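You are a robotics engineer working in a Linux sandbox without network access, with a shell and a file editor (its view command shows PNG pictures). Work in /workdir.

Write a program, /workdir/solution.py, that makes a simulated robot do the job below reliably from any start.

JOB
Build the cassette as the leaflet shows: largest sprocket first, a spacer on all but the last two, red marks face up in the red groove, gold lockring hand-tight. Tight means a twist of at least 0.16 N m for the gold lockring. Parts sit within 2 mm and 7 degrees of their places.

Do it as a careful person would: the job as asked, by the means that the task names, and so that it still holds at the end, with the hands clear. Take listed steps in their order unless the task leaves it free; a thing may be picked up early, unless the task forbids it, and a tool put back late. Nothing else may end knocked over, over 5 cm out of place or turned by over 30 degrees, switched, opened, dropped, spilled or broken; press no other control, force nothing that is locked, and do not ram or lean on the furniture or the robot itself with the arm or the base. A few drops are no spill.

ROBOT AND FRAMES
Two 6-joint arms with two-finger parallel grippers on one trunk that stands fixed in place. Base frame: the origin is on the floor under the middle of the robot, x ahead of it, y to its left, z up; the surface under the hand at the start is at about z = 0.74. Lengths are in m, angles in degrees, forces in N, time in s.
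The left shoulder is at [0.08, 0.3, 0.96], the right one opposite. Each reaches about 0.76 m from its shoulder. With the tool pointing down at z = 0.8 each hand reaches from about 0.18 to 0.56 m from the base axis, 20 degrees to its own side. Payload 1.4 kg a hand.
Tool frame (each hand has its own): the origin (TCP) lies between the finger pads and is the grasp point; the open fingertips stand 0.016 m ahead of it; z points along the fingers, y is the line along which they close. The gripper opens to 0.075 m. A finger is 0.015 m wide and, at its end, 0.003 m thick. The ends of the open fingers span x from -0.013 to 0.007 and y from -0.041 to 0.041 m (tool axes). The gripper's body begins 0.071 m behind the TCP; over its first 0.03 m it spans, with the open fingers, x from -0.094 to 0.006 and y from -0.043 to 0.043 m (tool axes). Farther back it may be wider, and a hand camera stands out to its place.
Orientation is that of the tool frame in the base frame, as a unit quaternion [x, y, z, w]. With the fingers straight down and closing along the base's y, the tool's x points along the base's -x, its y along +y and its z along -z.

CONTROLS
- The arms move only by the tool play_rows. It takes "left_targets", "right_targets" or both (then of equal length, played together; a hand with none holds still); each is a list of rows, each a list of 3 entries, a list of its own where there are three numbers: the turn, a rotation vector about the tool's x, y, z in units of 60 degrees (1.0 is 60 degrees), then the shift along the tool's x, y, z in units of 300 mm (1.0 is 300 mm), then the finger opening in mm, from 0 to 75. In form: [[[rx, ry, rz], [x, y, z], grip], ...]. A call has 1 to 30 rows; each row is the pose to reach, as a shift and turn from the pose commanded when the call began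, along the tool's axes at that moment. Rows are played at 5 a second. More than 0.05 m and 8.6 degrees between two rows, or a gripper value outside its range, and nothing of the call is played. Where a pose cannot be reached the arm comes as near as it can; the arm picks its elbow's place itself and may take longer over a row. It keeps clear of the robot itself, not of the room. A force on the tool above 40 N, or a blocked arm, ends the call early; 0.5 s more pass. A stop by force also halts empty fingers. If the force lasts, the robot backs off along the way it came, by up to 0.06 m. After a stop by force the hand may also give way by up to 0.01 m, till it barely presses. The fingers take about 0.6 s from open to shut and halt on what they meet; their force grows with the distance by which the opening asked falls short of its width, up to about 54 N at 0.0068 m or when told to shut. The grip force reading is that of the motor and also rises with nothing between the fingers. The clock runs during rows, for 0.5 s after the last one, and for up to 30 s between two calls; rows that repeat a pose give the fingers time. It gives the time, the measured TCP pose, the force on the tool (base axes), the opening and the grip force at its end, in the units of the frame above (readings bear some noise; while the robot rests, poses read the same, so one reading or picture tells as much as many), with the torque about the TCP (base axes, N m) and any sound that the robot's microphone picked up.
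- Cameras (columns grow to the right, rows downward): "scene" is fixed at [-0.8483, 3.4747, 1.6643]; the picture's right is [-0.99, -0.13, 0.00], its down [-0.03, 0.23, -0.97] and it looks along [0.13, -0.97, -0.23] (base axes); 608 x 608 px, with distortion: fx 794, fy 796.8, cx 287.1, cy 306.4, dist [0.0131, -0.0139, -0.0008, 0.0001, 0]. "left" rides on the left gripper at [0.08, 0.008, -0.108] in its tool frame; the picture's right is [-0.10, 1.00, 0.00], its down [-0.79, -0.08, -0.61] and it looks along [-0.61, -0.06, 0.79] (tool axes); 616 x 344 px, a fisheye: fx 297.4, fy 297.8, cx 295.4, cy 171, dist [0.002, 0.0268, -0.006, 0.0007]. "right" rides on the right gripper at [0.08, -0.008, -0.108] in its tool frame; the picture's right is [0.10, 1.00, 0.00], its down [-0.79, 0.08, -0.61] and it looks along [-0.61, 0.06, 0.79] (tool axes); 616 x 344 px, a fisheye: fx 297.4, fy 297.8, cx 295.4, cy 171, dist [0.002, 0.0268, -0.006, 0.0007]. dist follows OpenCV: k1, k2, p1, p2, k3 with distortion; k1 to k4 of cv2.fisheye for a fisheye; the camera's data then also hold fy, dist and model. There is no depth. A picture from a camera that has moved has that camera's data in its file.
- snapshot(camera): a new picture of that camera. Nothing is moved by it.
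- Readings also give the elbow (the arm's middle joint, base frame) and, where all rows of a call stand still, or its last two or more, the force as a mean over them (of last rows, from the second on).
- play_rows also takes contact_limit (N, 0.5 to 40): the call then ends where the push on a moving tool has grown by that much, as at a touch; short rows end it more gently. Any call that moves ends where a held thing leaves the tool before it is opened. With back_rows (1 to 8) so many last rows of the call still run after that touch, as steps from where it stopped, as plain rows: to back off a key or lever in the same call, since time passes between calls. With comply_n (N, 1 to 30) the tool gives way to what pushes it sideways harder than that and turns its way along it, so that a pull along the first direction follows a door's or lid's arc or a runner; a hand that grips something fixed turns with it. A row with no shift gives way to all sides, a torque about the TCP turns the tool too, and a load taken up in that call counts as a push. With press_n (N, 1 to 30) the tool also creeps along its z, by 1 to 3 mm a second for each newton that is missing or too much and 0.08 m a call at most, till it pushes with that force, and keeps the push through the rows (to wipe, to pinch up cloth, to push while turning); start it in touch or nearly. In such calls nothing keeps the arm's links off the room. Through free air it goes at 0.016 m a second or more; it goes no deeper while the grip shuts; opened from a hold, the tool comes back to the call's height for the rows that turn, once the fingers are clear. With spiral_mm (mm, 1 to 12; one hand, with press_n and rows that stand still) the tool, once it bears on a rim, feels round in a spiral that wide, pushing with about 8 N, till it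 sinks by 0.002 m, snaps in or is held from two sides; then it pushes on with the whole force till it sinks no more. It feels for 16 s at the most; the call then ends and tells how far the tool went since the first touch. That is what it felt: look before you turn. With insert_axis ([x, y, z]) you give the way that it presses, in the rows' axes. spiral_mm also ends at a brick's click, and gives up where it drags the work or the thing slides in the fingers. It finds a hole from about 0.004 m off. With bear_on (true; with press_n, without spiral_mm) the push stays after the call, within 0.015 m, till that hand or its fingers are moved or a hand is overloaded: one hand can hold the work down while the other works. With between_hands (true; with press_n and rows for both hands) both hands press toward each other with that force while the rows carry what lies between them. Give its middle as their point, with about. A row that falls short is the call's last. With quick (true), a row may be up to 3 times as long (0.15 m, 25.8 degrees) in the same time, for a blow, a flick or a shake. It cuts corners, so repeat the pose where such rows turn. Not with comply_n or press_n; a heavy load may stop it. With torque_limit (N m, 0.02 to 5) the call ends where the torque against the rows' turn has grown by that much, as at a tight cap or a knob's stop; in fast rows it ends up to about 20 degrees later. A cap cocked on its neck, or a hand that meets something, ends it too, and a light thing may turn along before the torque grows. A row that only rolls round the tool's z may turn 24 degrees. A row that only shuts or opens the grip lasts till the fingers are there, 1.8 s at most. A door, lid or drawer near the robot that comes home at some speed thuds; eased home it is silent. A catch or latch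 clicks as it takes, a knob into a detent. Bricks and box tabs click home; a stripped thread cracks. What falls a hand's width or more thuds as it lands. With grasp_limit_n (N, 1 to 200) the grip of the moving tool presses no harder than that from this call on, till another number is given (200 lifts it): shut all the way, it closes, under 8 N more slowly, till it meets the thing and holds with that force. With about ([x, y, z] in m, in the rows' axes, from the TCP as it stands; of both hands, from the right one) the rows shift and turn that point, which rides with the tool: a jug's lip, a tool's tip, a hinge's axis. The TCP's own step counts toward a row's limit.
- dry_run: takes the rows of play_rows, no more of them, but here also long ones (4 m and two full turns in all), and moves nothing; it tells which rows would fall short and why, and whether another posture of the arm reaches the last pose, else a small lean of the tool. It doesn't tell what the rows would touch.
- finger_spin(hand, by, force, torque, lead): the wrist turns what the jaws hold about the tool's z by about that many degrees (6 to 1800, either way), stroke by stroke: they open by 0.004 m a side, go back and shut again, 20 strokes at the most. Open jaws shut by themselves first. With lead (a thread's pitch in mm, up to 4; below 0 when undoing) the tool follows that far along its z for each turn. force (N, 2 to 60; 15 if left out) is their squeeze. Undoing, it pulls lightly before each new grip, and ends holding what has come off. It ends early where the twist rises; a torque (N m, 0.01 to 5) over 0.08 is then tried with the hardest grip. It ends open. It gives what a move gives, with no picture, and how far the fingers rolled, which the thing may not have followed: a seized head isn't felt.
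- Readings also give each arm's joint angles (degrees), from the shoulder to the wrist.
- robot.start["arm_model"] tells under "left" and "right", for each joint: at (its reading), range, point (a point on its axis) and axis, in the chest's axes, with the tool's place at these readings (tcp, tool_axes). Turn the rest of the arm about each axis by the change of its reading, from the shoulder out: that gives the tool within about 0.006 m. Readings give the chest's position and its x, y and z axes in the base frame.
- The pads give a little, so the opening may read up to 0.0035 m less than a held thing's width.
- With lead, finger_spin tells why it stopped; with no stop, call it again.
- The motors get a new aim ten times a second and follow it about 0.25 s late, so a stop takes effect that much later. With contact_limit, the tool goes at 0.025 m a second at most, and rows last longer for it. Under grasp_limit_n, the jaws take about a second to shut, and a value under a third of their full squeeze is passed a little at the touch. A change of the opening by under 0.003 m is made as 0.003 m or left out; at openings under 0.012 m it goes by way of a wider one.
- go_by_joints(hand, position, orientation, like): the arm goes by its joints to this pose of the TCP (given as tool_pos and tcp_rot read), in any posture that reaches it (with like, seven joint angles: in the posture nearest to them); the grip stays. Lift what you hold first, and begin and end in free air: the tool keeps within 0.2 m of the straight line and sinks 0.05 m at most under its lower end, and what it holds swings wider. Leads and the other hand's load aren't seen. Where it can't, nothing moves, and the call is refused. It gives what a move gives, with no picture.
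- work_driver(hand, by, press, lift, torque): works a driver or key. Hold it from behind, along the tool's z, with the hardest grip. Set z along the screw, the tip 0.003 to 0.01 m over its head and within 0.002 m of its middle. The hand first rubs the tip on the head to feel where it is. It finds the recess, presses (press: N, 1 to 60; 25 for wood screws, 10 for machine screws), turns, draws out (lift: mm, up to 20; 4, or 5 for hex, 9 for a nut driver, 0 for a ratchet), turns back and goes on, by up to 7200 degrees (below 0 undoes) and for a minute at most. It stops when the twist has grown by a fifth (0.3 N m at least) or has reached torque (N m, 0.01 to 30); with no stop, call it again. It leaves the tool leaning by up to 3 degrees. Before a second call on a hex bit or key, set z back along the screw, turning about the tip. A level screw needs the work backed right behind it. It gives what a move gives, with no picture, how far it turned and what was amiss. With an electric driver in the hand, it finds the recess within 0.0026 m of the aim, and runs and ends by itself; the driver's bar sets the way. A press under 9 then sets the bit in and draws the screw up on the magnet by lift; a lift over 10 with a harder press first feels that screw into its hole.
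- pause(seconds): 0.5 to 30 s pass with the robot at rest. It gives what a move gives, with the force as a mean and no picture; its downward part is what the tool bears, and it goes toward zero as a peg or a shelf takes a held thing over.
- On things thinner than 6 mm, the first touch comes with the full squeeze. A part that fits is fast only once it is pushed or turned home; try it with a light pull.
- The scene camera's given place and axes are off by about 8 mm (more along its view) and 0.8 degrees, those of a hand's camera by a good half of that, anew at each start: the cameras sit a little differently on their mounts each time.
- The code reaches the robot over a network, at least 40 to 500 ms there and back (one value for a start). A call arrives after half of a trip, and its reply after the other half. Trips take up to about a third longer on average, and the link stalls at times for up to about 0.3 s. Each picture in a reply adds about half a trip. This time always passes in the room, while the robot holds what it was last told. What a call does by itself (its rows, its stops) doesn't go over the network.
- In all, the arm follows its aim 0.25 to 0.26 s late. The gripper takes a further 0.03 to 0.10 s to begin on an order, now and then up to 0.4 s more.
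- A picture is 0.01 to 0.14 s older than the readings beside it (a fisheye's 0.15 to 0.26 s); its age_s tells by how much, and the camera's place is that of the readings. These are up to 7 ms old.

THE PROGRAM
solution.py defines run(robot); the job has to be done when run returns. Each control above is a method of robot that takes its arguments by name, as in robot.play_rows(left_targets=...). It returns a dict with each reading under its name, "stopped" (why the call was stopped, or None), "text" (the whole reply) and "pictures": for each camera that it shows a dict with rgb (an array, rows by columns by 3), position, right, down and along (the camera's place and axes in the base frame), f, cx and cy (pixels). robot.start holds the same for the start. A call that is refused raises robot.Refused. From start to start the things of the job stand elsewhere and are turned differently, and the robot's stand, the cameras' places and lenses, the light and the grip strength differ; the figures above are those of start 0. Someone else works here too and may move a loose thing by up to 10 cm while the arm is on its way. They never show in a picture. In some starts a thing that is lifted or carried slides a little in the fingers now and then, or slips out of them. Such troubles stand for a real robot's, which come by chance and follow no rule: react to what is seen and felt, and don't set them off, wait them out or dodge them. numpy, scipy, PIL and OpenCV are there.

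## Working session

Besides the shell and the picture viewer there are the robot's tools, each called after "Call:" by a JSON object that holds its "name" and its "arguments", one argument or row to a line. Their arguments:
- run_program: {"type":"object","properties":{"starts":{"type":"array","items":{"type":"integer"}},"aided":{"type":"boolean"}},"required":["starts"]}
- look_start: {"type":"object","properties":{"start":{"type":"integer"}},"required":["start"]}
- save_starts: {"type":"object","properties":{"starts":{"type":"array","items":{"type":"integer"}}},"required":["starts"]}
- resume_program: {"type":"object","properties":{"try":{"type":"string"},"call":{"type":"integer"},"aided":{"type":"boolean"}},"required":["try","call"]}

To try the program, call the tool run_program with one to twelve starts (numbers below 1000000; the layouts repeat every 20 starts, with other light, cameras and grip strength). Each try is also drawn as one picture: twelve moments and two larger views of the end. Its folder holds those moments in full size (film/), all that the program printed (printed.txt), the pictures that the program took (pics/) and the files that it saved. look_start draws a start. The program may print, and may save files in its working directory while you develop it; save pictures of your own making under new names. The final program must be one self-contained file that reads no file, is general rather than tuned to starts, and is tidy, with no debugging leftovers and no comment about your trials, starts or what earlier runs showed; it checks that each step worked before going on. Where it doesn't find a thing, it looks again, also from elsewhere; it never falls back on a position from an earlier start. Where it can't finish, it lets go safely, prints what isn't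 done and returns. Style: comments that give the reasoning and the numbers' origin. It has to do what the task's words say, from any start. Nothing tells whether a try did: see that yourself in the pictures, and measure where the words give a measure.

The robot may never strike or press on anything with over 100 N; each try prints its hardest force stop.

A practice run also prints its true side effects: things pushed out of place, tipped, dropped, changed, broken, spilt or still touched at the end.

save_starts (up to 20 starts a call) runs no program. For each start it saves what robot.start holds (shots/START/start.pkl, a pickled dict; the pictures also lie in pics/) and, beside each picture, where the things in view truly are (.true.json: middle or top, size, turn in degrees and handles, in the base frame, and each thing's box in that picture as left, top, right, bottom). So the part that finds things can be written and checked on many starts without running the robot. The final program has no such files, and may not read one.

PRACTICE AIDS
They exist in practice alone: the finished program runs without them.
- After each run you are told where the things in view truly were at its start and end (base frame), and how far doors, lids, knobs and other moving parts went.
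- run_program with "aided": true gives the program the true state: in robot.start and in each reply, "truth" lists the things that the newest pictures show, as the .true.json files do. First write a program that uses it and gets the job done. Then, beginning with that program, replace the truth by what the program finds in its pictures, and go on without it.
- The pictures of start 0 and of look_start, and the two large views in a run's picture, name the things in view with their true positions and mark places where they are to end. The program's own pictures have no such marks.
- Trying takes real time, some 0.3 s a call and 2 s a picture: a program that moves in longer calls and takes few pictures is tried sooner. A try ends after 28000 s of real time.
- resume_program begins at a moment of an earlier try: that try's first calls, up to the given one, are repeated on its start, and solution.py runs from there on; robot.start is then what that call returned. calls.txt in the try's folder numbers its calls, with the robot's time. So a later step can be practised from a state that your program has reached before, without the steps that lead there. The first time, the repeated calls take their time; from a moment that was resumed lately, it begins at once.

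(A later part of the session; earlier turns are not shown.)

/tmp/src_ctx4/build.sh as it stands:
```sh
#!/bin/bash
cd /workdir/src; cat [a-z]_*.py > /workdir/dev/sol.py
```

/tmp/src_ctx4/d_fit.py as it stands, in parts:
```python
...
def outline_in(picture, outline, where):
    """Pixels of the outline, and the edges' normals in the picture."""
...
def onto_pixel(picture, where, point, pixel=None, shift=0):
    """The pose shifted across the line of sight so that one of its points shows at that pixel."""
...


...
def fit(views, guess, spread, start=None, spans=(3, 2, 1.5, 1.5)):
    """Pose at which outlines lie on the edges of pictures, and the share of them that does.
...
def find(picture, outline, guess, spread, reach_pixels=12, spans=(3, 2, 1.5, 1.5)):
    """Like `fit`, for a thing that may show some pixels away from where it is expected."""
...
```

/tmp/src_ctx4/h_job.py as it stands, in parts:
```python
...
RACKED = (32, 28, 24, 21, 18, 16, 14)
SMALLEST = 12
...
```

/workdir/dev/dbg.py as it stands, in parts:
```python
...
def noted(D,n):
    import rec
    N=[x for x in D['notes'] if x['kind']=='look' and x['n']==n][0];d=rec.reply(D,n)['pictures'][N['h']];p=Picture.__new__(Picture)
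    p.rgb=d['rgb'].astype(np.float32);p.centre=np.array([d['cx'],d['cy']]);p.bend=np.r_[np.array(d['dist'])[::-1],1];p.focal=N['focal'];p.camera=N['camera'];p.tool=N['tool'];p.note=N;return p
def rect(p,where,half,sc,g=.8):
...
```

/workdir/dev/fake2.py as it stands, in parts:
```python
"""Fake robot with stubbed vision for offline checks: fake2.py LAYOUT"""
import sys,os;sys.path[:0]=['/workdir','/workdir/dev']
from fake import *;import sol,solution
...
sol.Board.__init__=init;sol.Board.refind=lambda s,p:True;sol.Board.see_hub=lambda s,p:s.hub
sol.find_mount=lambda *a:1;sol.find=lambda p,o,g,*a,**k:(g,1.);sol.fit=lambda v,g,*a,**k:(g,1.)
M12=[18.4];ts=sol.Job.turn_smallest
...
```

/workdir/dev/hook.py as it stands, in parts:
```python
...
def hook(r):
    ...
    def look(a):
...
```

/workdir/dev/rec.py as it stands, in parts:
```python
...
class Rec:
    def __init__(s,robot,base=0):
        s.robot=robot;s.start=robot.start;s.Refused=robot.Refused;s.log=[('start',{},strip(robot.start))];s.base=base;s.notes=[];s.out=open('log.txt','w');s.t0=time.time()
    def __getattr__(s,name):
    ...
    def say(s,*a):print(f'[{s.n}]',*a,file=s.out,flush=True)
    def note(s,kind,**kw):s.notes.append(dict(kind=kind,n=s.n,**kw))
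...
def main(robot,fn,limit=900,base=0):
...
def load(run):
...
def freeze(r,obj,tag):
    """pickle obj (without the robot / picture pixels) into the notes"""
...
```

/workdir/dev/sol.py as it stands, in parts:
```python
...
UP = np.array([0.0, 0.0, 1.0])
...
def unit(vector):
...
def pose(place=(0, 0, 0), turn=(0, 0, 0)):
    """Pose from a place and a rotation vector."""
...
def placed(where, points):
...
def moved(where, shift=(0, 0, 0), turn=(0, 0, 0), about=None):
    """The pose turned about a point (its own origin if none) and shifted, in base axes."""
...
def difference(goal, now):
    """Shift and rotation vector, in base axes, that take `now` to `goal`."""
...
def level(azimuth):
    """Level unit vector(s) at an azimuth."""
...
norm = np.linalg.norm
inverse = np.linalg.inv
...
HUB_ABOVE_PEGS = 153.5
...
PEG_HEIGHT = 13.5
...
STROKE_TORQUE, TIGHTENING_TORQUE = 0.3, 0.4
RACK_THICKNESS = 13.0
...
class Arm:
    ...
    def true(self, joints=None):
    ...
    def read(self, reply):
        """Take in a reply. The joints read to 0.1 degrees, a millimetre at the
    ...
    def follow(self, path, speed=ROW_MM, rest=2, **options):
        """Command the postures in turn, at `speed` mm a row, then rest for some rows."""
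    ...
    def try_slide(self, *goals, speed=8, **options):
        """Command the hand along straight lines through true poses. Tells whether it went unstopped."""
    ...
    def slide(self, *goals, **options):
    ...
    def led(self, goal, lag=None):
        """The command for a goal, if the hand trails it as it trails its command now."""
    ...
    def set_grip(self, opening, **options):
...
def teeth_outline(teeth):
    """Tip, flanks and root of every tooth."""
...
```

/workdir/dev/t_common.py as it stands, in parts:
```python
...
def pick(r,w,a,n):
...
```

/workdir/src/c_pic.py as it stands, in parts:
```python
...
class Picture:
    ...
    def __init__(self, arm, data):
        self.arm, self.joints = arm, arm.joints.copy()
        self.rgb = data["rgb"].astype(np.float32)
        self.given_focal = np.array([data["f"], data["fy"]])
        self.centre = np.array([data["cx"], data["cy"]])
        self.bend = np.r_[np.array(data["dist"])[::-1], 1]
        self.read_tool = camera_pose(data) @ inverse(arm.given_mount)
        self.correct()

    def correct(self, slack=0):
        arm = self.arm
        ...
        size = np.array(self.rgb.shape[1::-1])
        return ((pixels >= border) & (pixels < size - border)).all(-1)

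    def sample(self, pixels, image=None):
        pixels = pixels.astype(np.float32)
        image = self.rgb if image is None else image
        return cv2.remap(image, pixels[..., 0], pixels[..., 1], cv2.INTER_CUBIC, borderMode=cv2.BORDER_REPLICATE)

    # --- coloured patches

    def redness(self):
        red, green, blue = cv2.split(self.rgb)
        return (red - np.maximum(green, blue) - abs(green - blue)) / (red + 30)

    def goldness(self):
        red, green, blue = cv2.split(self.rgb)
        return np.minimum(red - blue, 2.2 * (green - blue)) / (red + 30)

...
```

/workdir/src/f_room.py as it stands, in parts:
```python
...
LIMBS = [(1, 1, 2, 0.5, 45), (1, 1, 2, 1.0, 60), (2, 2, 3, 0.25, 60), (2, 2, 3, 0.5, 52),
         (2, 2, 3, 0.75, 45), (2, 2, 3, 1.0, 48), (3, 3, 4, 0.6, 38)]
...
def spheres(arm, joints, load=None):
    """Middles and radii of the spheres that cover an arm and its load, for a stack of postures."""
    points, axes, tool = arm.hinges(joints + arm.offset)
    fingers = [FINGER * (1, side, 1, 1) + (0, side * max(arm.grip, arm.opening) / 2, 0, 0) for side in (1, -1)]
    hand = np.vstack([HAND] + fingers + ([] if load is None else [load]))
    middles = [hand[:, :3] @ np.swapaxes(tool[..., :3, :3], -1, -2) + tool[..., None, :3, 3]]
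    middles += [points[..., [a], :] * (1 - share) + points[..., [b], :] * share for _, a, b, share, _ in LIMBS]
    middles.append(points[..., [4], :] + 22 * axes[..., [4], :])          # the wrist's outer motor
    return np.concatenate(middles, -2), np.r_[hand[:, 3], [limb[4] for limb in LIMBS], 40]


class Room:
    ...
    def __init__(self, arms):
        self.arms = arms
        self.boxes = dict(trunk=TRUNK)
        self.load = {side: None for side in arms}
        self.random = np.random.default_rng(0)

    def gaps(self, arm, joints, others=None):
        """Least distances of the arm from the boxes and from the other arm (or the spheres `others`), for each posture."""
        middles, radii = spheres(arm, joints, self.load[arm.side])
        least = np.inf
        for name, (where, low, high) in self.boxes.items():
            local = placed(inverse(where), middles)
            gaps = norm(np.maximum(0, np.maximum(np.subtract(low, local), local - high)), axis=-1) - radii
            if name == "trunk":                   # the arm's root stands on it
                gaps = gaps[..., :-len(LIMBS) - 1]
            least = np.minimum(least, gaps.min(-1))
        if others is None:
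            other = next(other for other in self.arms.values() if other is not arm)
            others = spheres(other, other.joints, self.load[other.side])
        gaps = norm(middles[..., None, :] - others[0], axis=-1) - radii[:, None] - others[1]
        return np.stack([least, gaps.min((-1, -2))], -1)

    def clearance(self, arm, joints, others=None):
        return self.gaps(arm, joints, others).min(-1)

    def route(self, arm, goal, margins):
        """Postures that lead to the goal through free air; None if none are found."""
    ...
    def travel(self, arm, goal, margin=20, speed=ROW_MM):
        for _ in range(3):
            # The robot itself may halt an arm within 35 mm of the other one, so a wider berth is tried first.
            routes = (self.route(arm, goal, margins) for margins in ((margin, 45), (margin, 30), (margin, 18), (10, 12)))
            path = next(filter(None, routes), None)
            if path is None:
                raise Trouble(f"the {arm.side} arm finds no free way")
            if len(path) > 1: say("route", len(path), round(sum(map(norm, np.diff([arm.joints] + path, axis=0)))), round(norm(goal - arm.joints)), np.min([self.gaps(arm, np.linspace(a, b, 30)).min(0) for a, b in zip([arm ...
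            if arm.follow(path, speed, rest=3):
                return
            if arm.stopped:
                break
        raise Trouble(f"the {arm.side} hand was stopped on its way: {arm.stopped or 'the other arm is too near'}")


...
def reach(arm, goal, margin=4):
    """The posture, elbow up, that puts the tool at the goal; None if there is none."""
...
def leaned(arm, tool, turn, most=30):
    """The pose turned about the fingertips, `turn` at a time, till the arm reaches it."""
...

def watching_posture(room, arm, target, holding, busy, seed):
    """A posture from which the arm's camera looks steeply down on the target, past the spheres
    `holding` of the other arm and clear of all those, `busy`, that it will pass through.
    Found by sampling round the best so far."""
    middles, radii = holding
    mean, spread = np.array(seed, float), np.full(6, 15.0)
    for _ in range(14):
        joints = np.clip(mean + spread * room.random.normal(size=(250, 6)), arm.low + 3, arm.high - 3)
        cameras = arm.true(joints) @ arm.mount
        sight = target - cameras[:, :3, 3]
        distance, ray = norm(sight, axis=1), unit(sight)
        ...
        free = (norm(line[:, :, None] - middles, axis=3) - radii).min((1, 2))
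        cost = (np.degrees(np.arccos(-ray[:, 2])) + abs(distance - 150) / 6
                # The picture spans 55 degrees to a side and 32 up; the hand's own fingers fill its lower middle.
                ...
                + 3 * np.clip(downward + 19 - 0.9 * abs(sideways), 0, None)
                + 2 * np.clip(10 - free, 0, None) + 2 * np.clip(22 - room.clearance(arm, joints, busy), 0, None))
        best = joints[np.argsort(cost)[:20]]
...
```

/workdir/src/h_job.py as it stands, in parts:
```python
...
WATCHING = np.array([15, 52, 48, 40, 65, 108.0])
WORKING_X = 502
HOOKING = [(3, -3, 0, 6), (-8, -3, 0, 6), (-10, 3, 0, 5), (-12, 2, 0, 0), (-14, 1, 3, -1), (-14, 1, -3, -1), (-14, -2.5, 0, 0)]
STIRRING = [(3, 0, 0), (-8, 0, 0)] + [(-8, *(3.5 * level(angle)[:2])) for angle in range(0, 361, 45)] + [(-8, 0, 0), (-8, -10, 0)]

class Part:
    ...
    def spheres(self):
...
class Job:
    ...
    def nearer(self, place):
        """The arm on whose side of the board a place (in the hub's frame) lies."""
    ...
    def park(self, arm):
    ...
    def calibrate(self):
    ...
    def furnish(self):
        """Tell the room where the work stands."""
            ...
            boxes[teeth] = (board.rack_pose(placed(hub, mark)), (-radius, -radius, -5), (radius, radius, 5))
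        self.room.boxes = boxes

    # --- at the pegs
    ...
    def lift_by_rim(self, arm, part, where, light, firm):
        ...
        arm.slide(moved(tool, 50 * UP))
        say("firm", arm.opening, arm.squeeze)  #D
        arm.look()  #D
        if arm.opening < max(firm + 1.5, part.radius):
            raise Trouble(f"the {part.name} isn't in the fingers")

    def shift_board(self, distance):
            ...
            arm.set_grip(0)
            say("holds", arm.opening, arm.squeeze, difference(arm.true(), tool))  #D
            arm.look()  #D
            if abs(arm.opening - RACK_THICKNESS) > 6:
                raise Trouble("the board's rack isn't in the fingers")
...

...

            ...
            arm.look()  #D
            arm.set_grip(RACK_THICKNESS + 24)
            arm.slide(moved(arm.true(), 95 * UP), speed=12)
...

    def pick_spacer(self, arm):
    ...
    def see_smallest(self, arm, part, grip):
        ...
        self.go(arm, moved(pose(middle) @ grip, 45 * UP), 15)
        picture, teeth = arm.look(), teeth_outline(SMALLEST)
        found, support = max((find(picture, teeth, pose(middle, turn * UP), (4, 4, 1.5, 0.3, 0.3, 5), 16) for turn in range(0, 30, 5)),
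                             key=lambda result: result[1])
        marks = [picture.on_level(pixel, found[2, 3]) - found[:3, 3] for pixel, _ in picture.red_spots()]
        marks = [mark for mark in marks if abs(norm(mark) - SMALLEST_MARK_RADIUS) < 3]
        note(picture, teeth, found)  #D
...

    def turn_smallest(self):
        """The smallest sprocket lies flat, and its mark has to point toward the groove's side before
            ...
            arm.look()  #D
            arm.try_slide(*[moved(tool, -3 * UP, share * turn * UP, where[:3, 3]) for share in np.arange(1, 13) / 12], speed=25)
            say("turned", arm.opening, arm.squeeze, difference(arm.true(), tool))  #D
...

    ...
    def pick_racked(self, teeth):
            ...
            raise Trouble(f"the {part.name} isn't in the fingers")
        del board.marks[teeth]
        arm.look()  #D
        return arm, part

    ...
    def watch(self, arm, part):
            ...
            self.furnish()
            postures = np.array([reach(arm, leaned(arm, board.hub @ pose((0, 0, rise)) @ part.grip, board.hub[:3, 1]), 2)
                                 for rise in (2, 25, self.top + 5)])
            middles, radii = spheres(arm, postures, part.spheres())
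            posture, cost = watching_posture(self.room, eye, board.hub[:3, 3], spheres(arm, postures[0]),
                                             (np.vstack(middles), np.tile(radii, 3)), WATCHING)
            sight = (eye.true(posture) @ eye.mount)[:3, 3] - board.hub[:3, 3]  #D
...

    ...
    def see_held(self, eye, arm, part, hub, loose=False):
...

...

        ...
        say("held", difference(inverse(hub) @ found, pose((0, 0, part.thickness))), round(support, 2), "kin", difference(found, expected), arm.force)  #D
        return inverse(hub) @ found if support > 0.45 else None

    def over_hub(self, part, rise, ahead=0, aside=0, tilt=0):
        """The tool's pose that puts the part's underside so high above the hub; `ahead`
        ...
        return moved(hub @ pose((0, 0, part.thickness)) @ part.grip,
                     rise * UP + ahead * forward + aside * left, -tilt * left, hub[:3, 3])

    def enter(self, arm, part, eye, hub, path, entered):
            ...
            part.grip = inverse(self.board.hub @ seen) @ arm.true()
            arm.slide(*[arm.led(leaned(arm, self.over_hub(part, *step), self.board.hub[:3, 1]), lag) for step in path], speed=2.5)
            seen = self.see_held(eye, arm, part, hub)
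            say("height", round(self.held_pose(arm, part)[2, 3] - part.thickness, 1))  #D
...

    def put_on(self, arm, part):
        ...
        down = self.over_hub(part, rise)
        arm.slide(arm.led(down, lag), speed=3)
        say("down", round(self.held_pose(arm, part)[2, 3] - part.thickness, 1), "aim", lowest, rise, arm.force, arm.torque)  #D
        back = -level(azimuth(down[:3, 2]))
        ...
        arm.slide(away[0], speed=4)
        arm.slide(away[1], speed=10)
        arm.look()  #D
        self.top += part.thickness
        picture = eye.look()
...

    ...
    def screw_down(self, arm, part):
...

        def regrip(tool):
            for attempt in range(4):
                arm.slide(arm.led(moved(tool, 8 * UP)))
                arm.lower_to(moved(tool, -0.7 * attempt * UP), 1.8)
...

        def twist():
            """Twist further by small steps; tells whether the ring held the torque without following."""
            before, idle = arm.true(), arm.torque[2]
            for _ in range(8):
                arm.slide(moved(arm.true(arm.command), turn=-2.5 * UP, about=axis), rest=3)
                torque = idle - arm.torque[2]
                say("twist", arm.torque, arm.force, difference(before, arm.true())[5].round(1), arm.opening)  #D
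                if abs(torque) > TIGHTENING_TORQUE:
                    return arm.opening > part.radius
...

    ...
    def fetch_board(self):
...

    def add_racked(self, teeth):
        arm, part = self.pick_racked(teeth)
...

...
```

View /workdir/view/a.png

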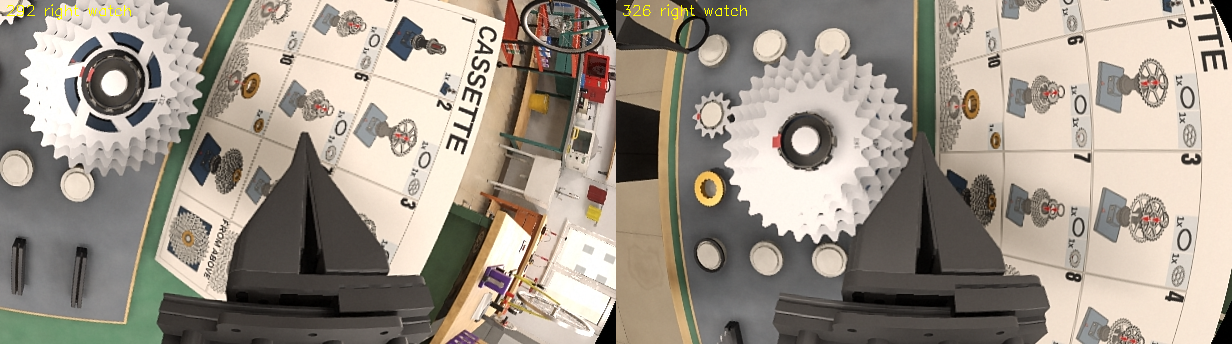

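```bash
cd /workdir; python - <<'EOF'
def sub(p,*pairs):
    s=open(p).read()
    for a,b in pairs:
        assert s.count(a)==1,(p,a,s.count(a));s=s.replace(a,b)
    open(p,'w').write(s)
sub('src/c_pic.py',("""        self.correct()

    def correct""","""        self.grain = None
        self.correct()

    def correct"""),
("""    # --- coloured patches
""","""    def edge_directions(self):
        \"\"\"For each pixel: how clear an edge it shows (0 to 1), times cosine and sine of twice its normal's angle.\"\"\"
        if self.grain is None:
            across, down = (cv2.Sobel(self.rgb, -1, *order, scale=1 / 8) for order in ((1, 0), (0, 1)))
            energy = cv2.GaussianBlur((across ** 2 + down ** 2).sum(2), (0, 0), 1.1) + 6 ** 2
            doubled = np.dstack([(across ** 2 - down ** 2).sum(2), 2 * (across * down).sum(2)])
            self.grain = cv2.GaussianBlur(doubled, (0, 0), 1.1) / energy[..., None]
        return self.grain

    # --- coloured patches
"""))
open('src/d_fit.py','a').write('''

def matched(picture, outline, where, span):
    """Score (0 to 1) and pose of the best shift across the line of sight, by up to `span` pixels.
    Unlike `slid` it copes with teeth that are more than a few pixels off."""
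    pixels, normals = outline_in(picture, outline, where)
    seen = picture.inside(pixels, -span)
    if seen.sum() < 0.3 * len(outline):
        return 0.0, where
    spots = pixels[seen].round().astype(int)
    corner, size = spots.min(0), np.ptp(spots, axis=0) + 1
    angles = 2 * np.arctan2(normals[seen, 1], normals[seen, 0])
    pattern = np.zeros((size[1], size[0], 2), np.float32)
    np.add.at(pattern, tuple((spots - corner).T[::-1]), np.c_[np.cos(angles), np.sin(angles)] / len(outline))
    window = cv2.warpAffine(picture.edge_directions(), np.c_[np.eye(2), span - corner], tuple((size + 2 * span).tolist()))
    _, score, _, place = cv2.minMaxLoc(cv2.matchTemplate(window, pattern, cv2.TM_CCORR))
    return score, onto_pixel(picture, where, outline[:, :3].mean(0), shift=np.subtract(place, span))
''')
sub('src/f_room.py',
("[limb[4] for limb in LIMBS], 40]","[limb[4] for limb in LIMBS], 50]"),
("""        self.random = np""","""        self.fence = None               # a box inside which carried parts stay, so that they can't fall far
        self.random = np"""),
('''from the boxes and from the other arm (or the spheres `others`), for each posture."""''',
'''from the boxes and from the other arm (or the spheres `others`),
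        and that of its load from the fence, for each posture."""'''),
("""        return np.stack([least, gaps.min((-1, -2))], -1)
""","""        inside = np.full_like(least, 999)
        if self.load[arm.side] is not None:
            where, low, high = self.fence
            middle = placed(inverse(where), arm.true(joints)[..., :3, :] @ np.r_[self.load[arm.side][:, :3].mean(0), 1])
            inside = np.minimum(middle - low, high - middle).min(-1)
        return np.stack([least, gaps.min((-1, -2)), inside], -1)
"""),
("return self.gaps(arm, joints, others).min(-1)","return self.gaps(arm, joints, others)[..., :2].min(-1)"),
("((margin, 45), (margin, 30), (margin, 18), (10, 12))","((margin, 35, 0), (margin, 18, 0), (margin, 18, -40), (10, 10, -300))"),
("The robot itself may halt an arm within 35 mm of the other one, so a wider berth is tried first.","The robot itself may halt an arm within 25 mm of the other one, so a wider berth is tried first."),
("def watching_posture(room, arm, target, holding, busy, seed):","def watching_posture(room, arm, target, holding, busy, seed, far=150, berth=28):"),
("abs(distance - 150)","abs(distance - far)"),
("2 * np.clip(22 - room.clearance(arm, joints, busy), 0, None))","2 * np.clip((22, berth, 0) - room.gaps(arm, joints, busy), 0, None).sum(1))"),
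)
sub('src/h_job.py',
("HOOKING = [(3, -3, 0, 6), (-8, -3, 0, 6), (-10, 3, 0, 5), (-12, 2, 0, 0), (-14, 1, 3, -1), (-14, 1, -3, -1), (-14, -2.5, 0, 0)]",
 "HOOKING = [(3, -3, 0, 6, 0), (-8, -3, 0, 6, 0), (-10, 3, 0, 5, 0), (-12, 2, 0, 0, 0),\n           (-14, 1, 2, -2, 4), (-14, 1, -2, -2, -4), (-14, -2.5, 0, 0, 0)]"),
("STIRRING = [(3, 0, 0), (-8, 0, 0)] + [(-8, *(3.5 * level(angle)[:2])) for angle in range(0, 361, 45)] + [(-8, 0, 0), (-8, -10, 0)]",
 "STIRRING = ([(3, 0, 0, 0, 0), (-8, 0, 0, 0, 0)] + [(-8, *(3.5 * level(angle)), 0) for angle in range(0, 361, 45)]\n            + [(-8, 0, 0, 0, 0), (-8, -10, 0, 0, 0)])"),
("""        self.room.boxes = boxes
""","""        for number, rack in enumerate(board.racks):
            boxes["rack", number] = (hub, (rack[0] - 7, rack[1] - 29, -900), (rack[0] + 7, rack[1] + 29, peg_z + 7))
        self.room.boxes, self.room.fence = boxes, (hub, (-160, -255, -900), (50, 255, 60))
"""),
("""        picture, teeth = arm.look(), teeth_outline(SMALLEST)
        found, support = max((find(picture, teeth, pose(middle, turn * UP), (4, 4, 1.5, 0.3, 0.3, 5), 16) for turn in range(0, 30, 5)),
                             key=lambda result: result[1])
""","""        picture, teeth = arm.look(), teeth_outline(SMALLEST)
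        starts = [matched(picture, teeth, pose(middle + rise * UP, turn * UP), 30) for turn in range(0, 30, 5) for rise in (-8, 0, 8)]
        found, support = max((fit([(picture, teeth)], start, (4, 4, 5, 0.5, 0.5, 5))
                              for _, start in sorted(starts, key=lambda start: -start[0])[:4]), key=lambda result: result[1])
"""),
("""            postures = np.array([reach(arm, leaned(arm, board.hub @ pose((0, 0, rise)) @ part.grip, board.hub[:3, 1]), 2)
                                 for rise in (2, 25, self.top + 5)])
""","""            steps = [(2, 0, 0, 0), (25, 0, 0, 0), (self.top, 0, 0, 0), (-8, 3, 0, 6)]
            postures = np.array([reach(arm, leaned(arm, self.over_hub(part, *step), board.hub[:3, 1]), 2) for step in steps])
"""),
("np.tile(radii, 3)","np.tile(radii, len(steps))"),
("        return inverse(hub) @ found if support > 0.45 else None","        # Half of the black spacer is lost against the black hub.\n        return inverse(hub) @ found if support > (0.45 if part.keyed else 0.28) else None"),
("def over_hub(self, part, rise, ahead=0, aside=0, tilt=0):","def over_hub(self, part, rise, ahead=0, aside=0, tilt=0, turn=0):"),
("rise * UP + ahead * forward + aside * left, -tilt * left, hub[:3, 3])","rise * UP + ahead * forward + aside * left, turn * UP - tilt * left, hub[:3, 3])"),
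("""        arm.look()  #D
        for attempt in range(8):
""","""        for turn in (0, 0, -2.5, 2.5, -4, 4):
"""),
("""            arm.slide(*[arm.led(leaned(arm, self.over_hub(part, *step), self.board.hub[:3, 1]), lag) for step in path], speed=2.5)
""","""            steps = np.multiply(path, (1, 1, 1, 1, part.keyed)) + (0, 0, 0, 0, turn)
            arm.try_slide(*[arm.led(leaned(arm, self.over_hub(part, *step), self.board.hub[:3, 1]), lag) for step in steps], speed=2.5)
"""),
("        arm.slide(arm.led(down, lag), speed=3)\n","        arm.try_slide(arm.led(down, lag), speed=3)\n"),
("""        arm.slide(away[1], speed=10)
        arm.look()  #D
""","""        arm.slide(away[1], speed=10)
"""),
("""        say("firm", arm.opening, arm.squeeze)  #D
        arm.look()  #D
""","""        say("firm", arm.opening, arm.squeeze)  #D
"""),
("""        del board.marks[teeth]
        arm.look()  #D
""","""        del board.marks[teeth]
"""),
("""            say("holds", arm.opening, arm.squeeze, difference(arm.true(), tool))  #D
            arm.look()  #D
""","""            say("holds", arm.opening, arm.squeeze, difference(arm.true(), tool))  #D
"""),
("""            arm.look()  #D
            arm.set_grip(RACK_THICKNESS + 24)""","""            arm.set_grip(RACK_THICKNESS + 24)"""),
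("""            arm.look()  #D
            arm.try_slide(*[moved(tool, -3""","""            arm.try_slide(*[moved(tool, -3"""),
("""            regrip(tool)
            arm.look()  #D
""","""            regrip(tool)
"""),
("""            before, idle = arm.true(), arm.torque[2]
            for _ in range(8):""","""            before = arm.true()  #D
            for _ in range(10):"""),
("""                torque = idle - arm.torque[2]
""",""),
("if abs(torque) > TIGHTENING_TORQUE:","if arm.torque[2] > TIGHTENING_TORQUE:"),
("""    def add_racked(self""","""    def scan(self, arm, place):
        \"\"\"A picture from straight above a place on the board (in the hub's frame), as near as can be.\"\"\"
        other = self.other(arm)
        others = spheres(other, other.joints)
        target = placed(self.board.hub, np.r_[place, -HUB_ABOVE_PEGS - PEG_HEIGHT])
        posture, cost = watching_posture(self.room, arm, target, others, others, WATCHING, 230)
        sight = (arm.true(posture) @ arm.mount)[:3, 3] - target  #D
        say("scan", posture, round(cost), round(np.degrees(np.arccos(unit(sight)[2]))), round(norm(sight)))  #D
        self.room.travel(arm, posture)
        return arm.look()

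    def add_racked(self"""),
)
sub('dev/dbg.py',("p.note=N;","p.note=N;p.grain=None;"))
EOF
src/build.sh; cat > solution.py <<'EOF'
import sys;sys.path.insert(0,'/workdir/dev')
from hook import *
import traceback
def drop(r,J,a,part,rng,tag):
    J.room.load[a.side]=part.spheres();J.furnish();o=J.other(a);o.grip=0;J.park(o)
    goal=reach(a,J.over_hub(part,25),2);path=[a.joints]+(J.room.route(a,goal,(12,18,0)) or J.room.route(a,goal,(12,18,-40)))
    W=np.vstack([np.linspace(p,q,int(norm(q-p)/2)+2)[1:] for p,q in zip(path,path[1:])]);k=int(rng.uniform(0,.9)*len(W))
    if k:a.follow(list(W[:k+1:4]),25,rest=1)
    a.set_grip(min(a.opening+8,75));say('DROP',tag,k,len(W),a.true()[:3,3]);J.room.load[a.side]=None
    a.grip=0 if a.grip<20 else a.grip;J.park(a);a.grip=0
    for b in(a,o):
        for y in(225,110):J.scan(b,(-60,y*b.outward))
        J.park(b)
    r.note('drop',tag=tag,truth=dict(r.truth));rec.freeze(r,J,f'd{tag}')
def job(r):
    hook(r);J=Job(r);J.calibrate();rec.freeze(r,J,'survey');rng=np.random.default_rng(int(abs(J.arms['left'].offset[1])*1e4))
    J.fetch_board();J.turn_smallest()
    D=set(rng.choice([32,24,18,14],2,False))|set(rng.choice([28,21,16],2,False));S=set(rng.choice([32,28,24,21,18,16],3,False))
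    def do(tag,pick,dropped):
        try:
            a,part=pick()
            if dropped:drop(r,J,a,part,rng,tag)
            else:J.put_on(a,part)
        except Trouble as t:
            say('TROUBLE',tag,t);print('TROUBLE',r.n,tag,str(t)[:70]);rec.freeze(r,J,f't{tag}')
            if any(a.grip<40 and a.opening>.7 and a.squeeze>20 for a in J.arms.values()):raise
            J.room.load=dict(left=None,right=None)
            for a in J.arms.values():J.park(a)
    for n in RACKED:
        a=J.nearer(J.board.marks[n]);do(n,lambda:J.pick_racked(n),n in D)
        if n!=14:do(f's{n}',lambda:(a,J.pick_spacer(a)),n in S)
    do(12,J.pick_smallest,True);do('ring',J.pick_lockring,True)
def run(robot):rec.main(robot,job,4000)
EOF
sed -i 's/^sol.find_mount=/sol.matched=lambda p,o,g,s:(1.,g);sol.find_mount=/' dev/fake2.py; sed -i 's/s.base=base;s.notes=\[\]/s.base=base;s.truth={};s.notes=[]/' dev/rec.py
for L in D B; do (timeout 280 python dev/fake2.py $L 2>&1 | tail -3); done;  grep -E 'watch|scan|route . [23]' /tmp/log.txt | cut -c1-80 | head -44 | paste - - 
```

```text
sol.Trouble: the 12-tooth sprocket isn't on its peg

calls 60 real 0 cpu 1
sol.Trouble: the 12-tooth sprocket isn't on its peg

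calls 60 real 0 cpu 1
```

```bash
cd /workdir; wc -l src/*.py dev/*.py; cat src/build.sh
```

```text
    70 src/a_base.py
    24 src/a_const.py
     7 src/a_dev.py
   216 src/b_arm.py
   116 src/c_pic.py
   140 src/d_fit.py
    63 src/e_shapes.py
   167 src/f_room.py
   251 src/g_survey.py
   573 src/h_job.py
    69 dev/cal1.py
    42 dev/dbg.py
    52 dev/design.py
    32 dev/fake.py
    30 dev/fake2.py
    19 dev/fake3.py
    53 dev/fing.py
    59 dev/fit0.py
    12 dev/fits.py
    19 dev/held.py
     8 dev/hook.py
    34 dev/kin.py
    12 dev/lay.py
   112 dev/lib0.py
    25 dev/map0.py
    48 dev/map1.py
    43 dev/map2.py
    16 dev/montage.py
    15 dev/near.py
    21 dev/probe2.py
    64 dev/rec.py
    17 dev/replay.py
     9 dev/see.py
  1627 dev/sol.py
    25 dev/sol_batch.py
    28 dev/stiff.py
    52 dev/t_common.py
    35 dev/vis.py
  4205 total
#!/bin/bash
cd /workdir/src; cat [a-z]_*.py > /workdir/dev/sol.py
```

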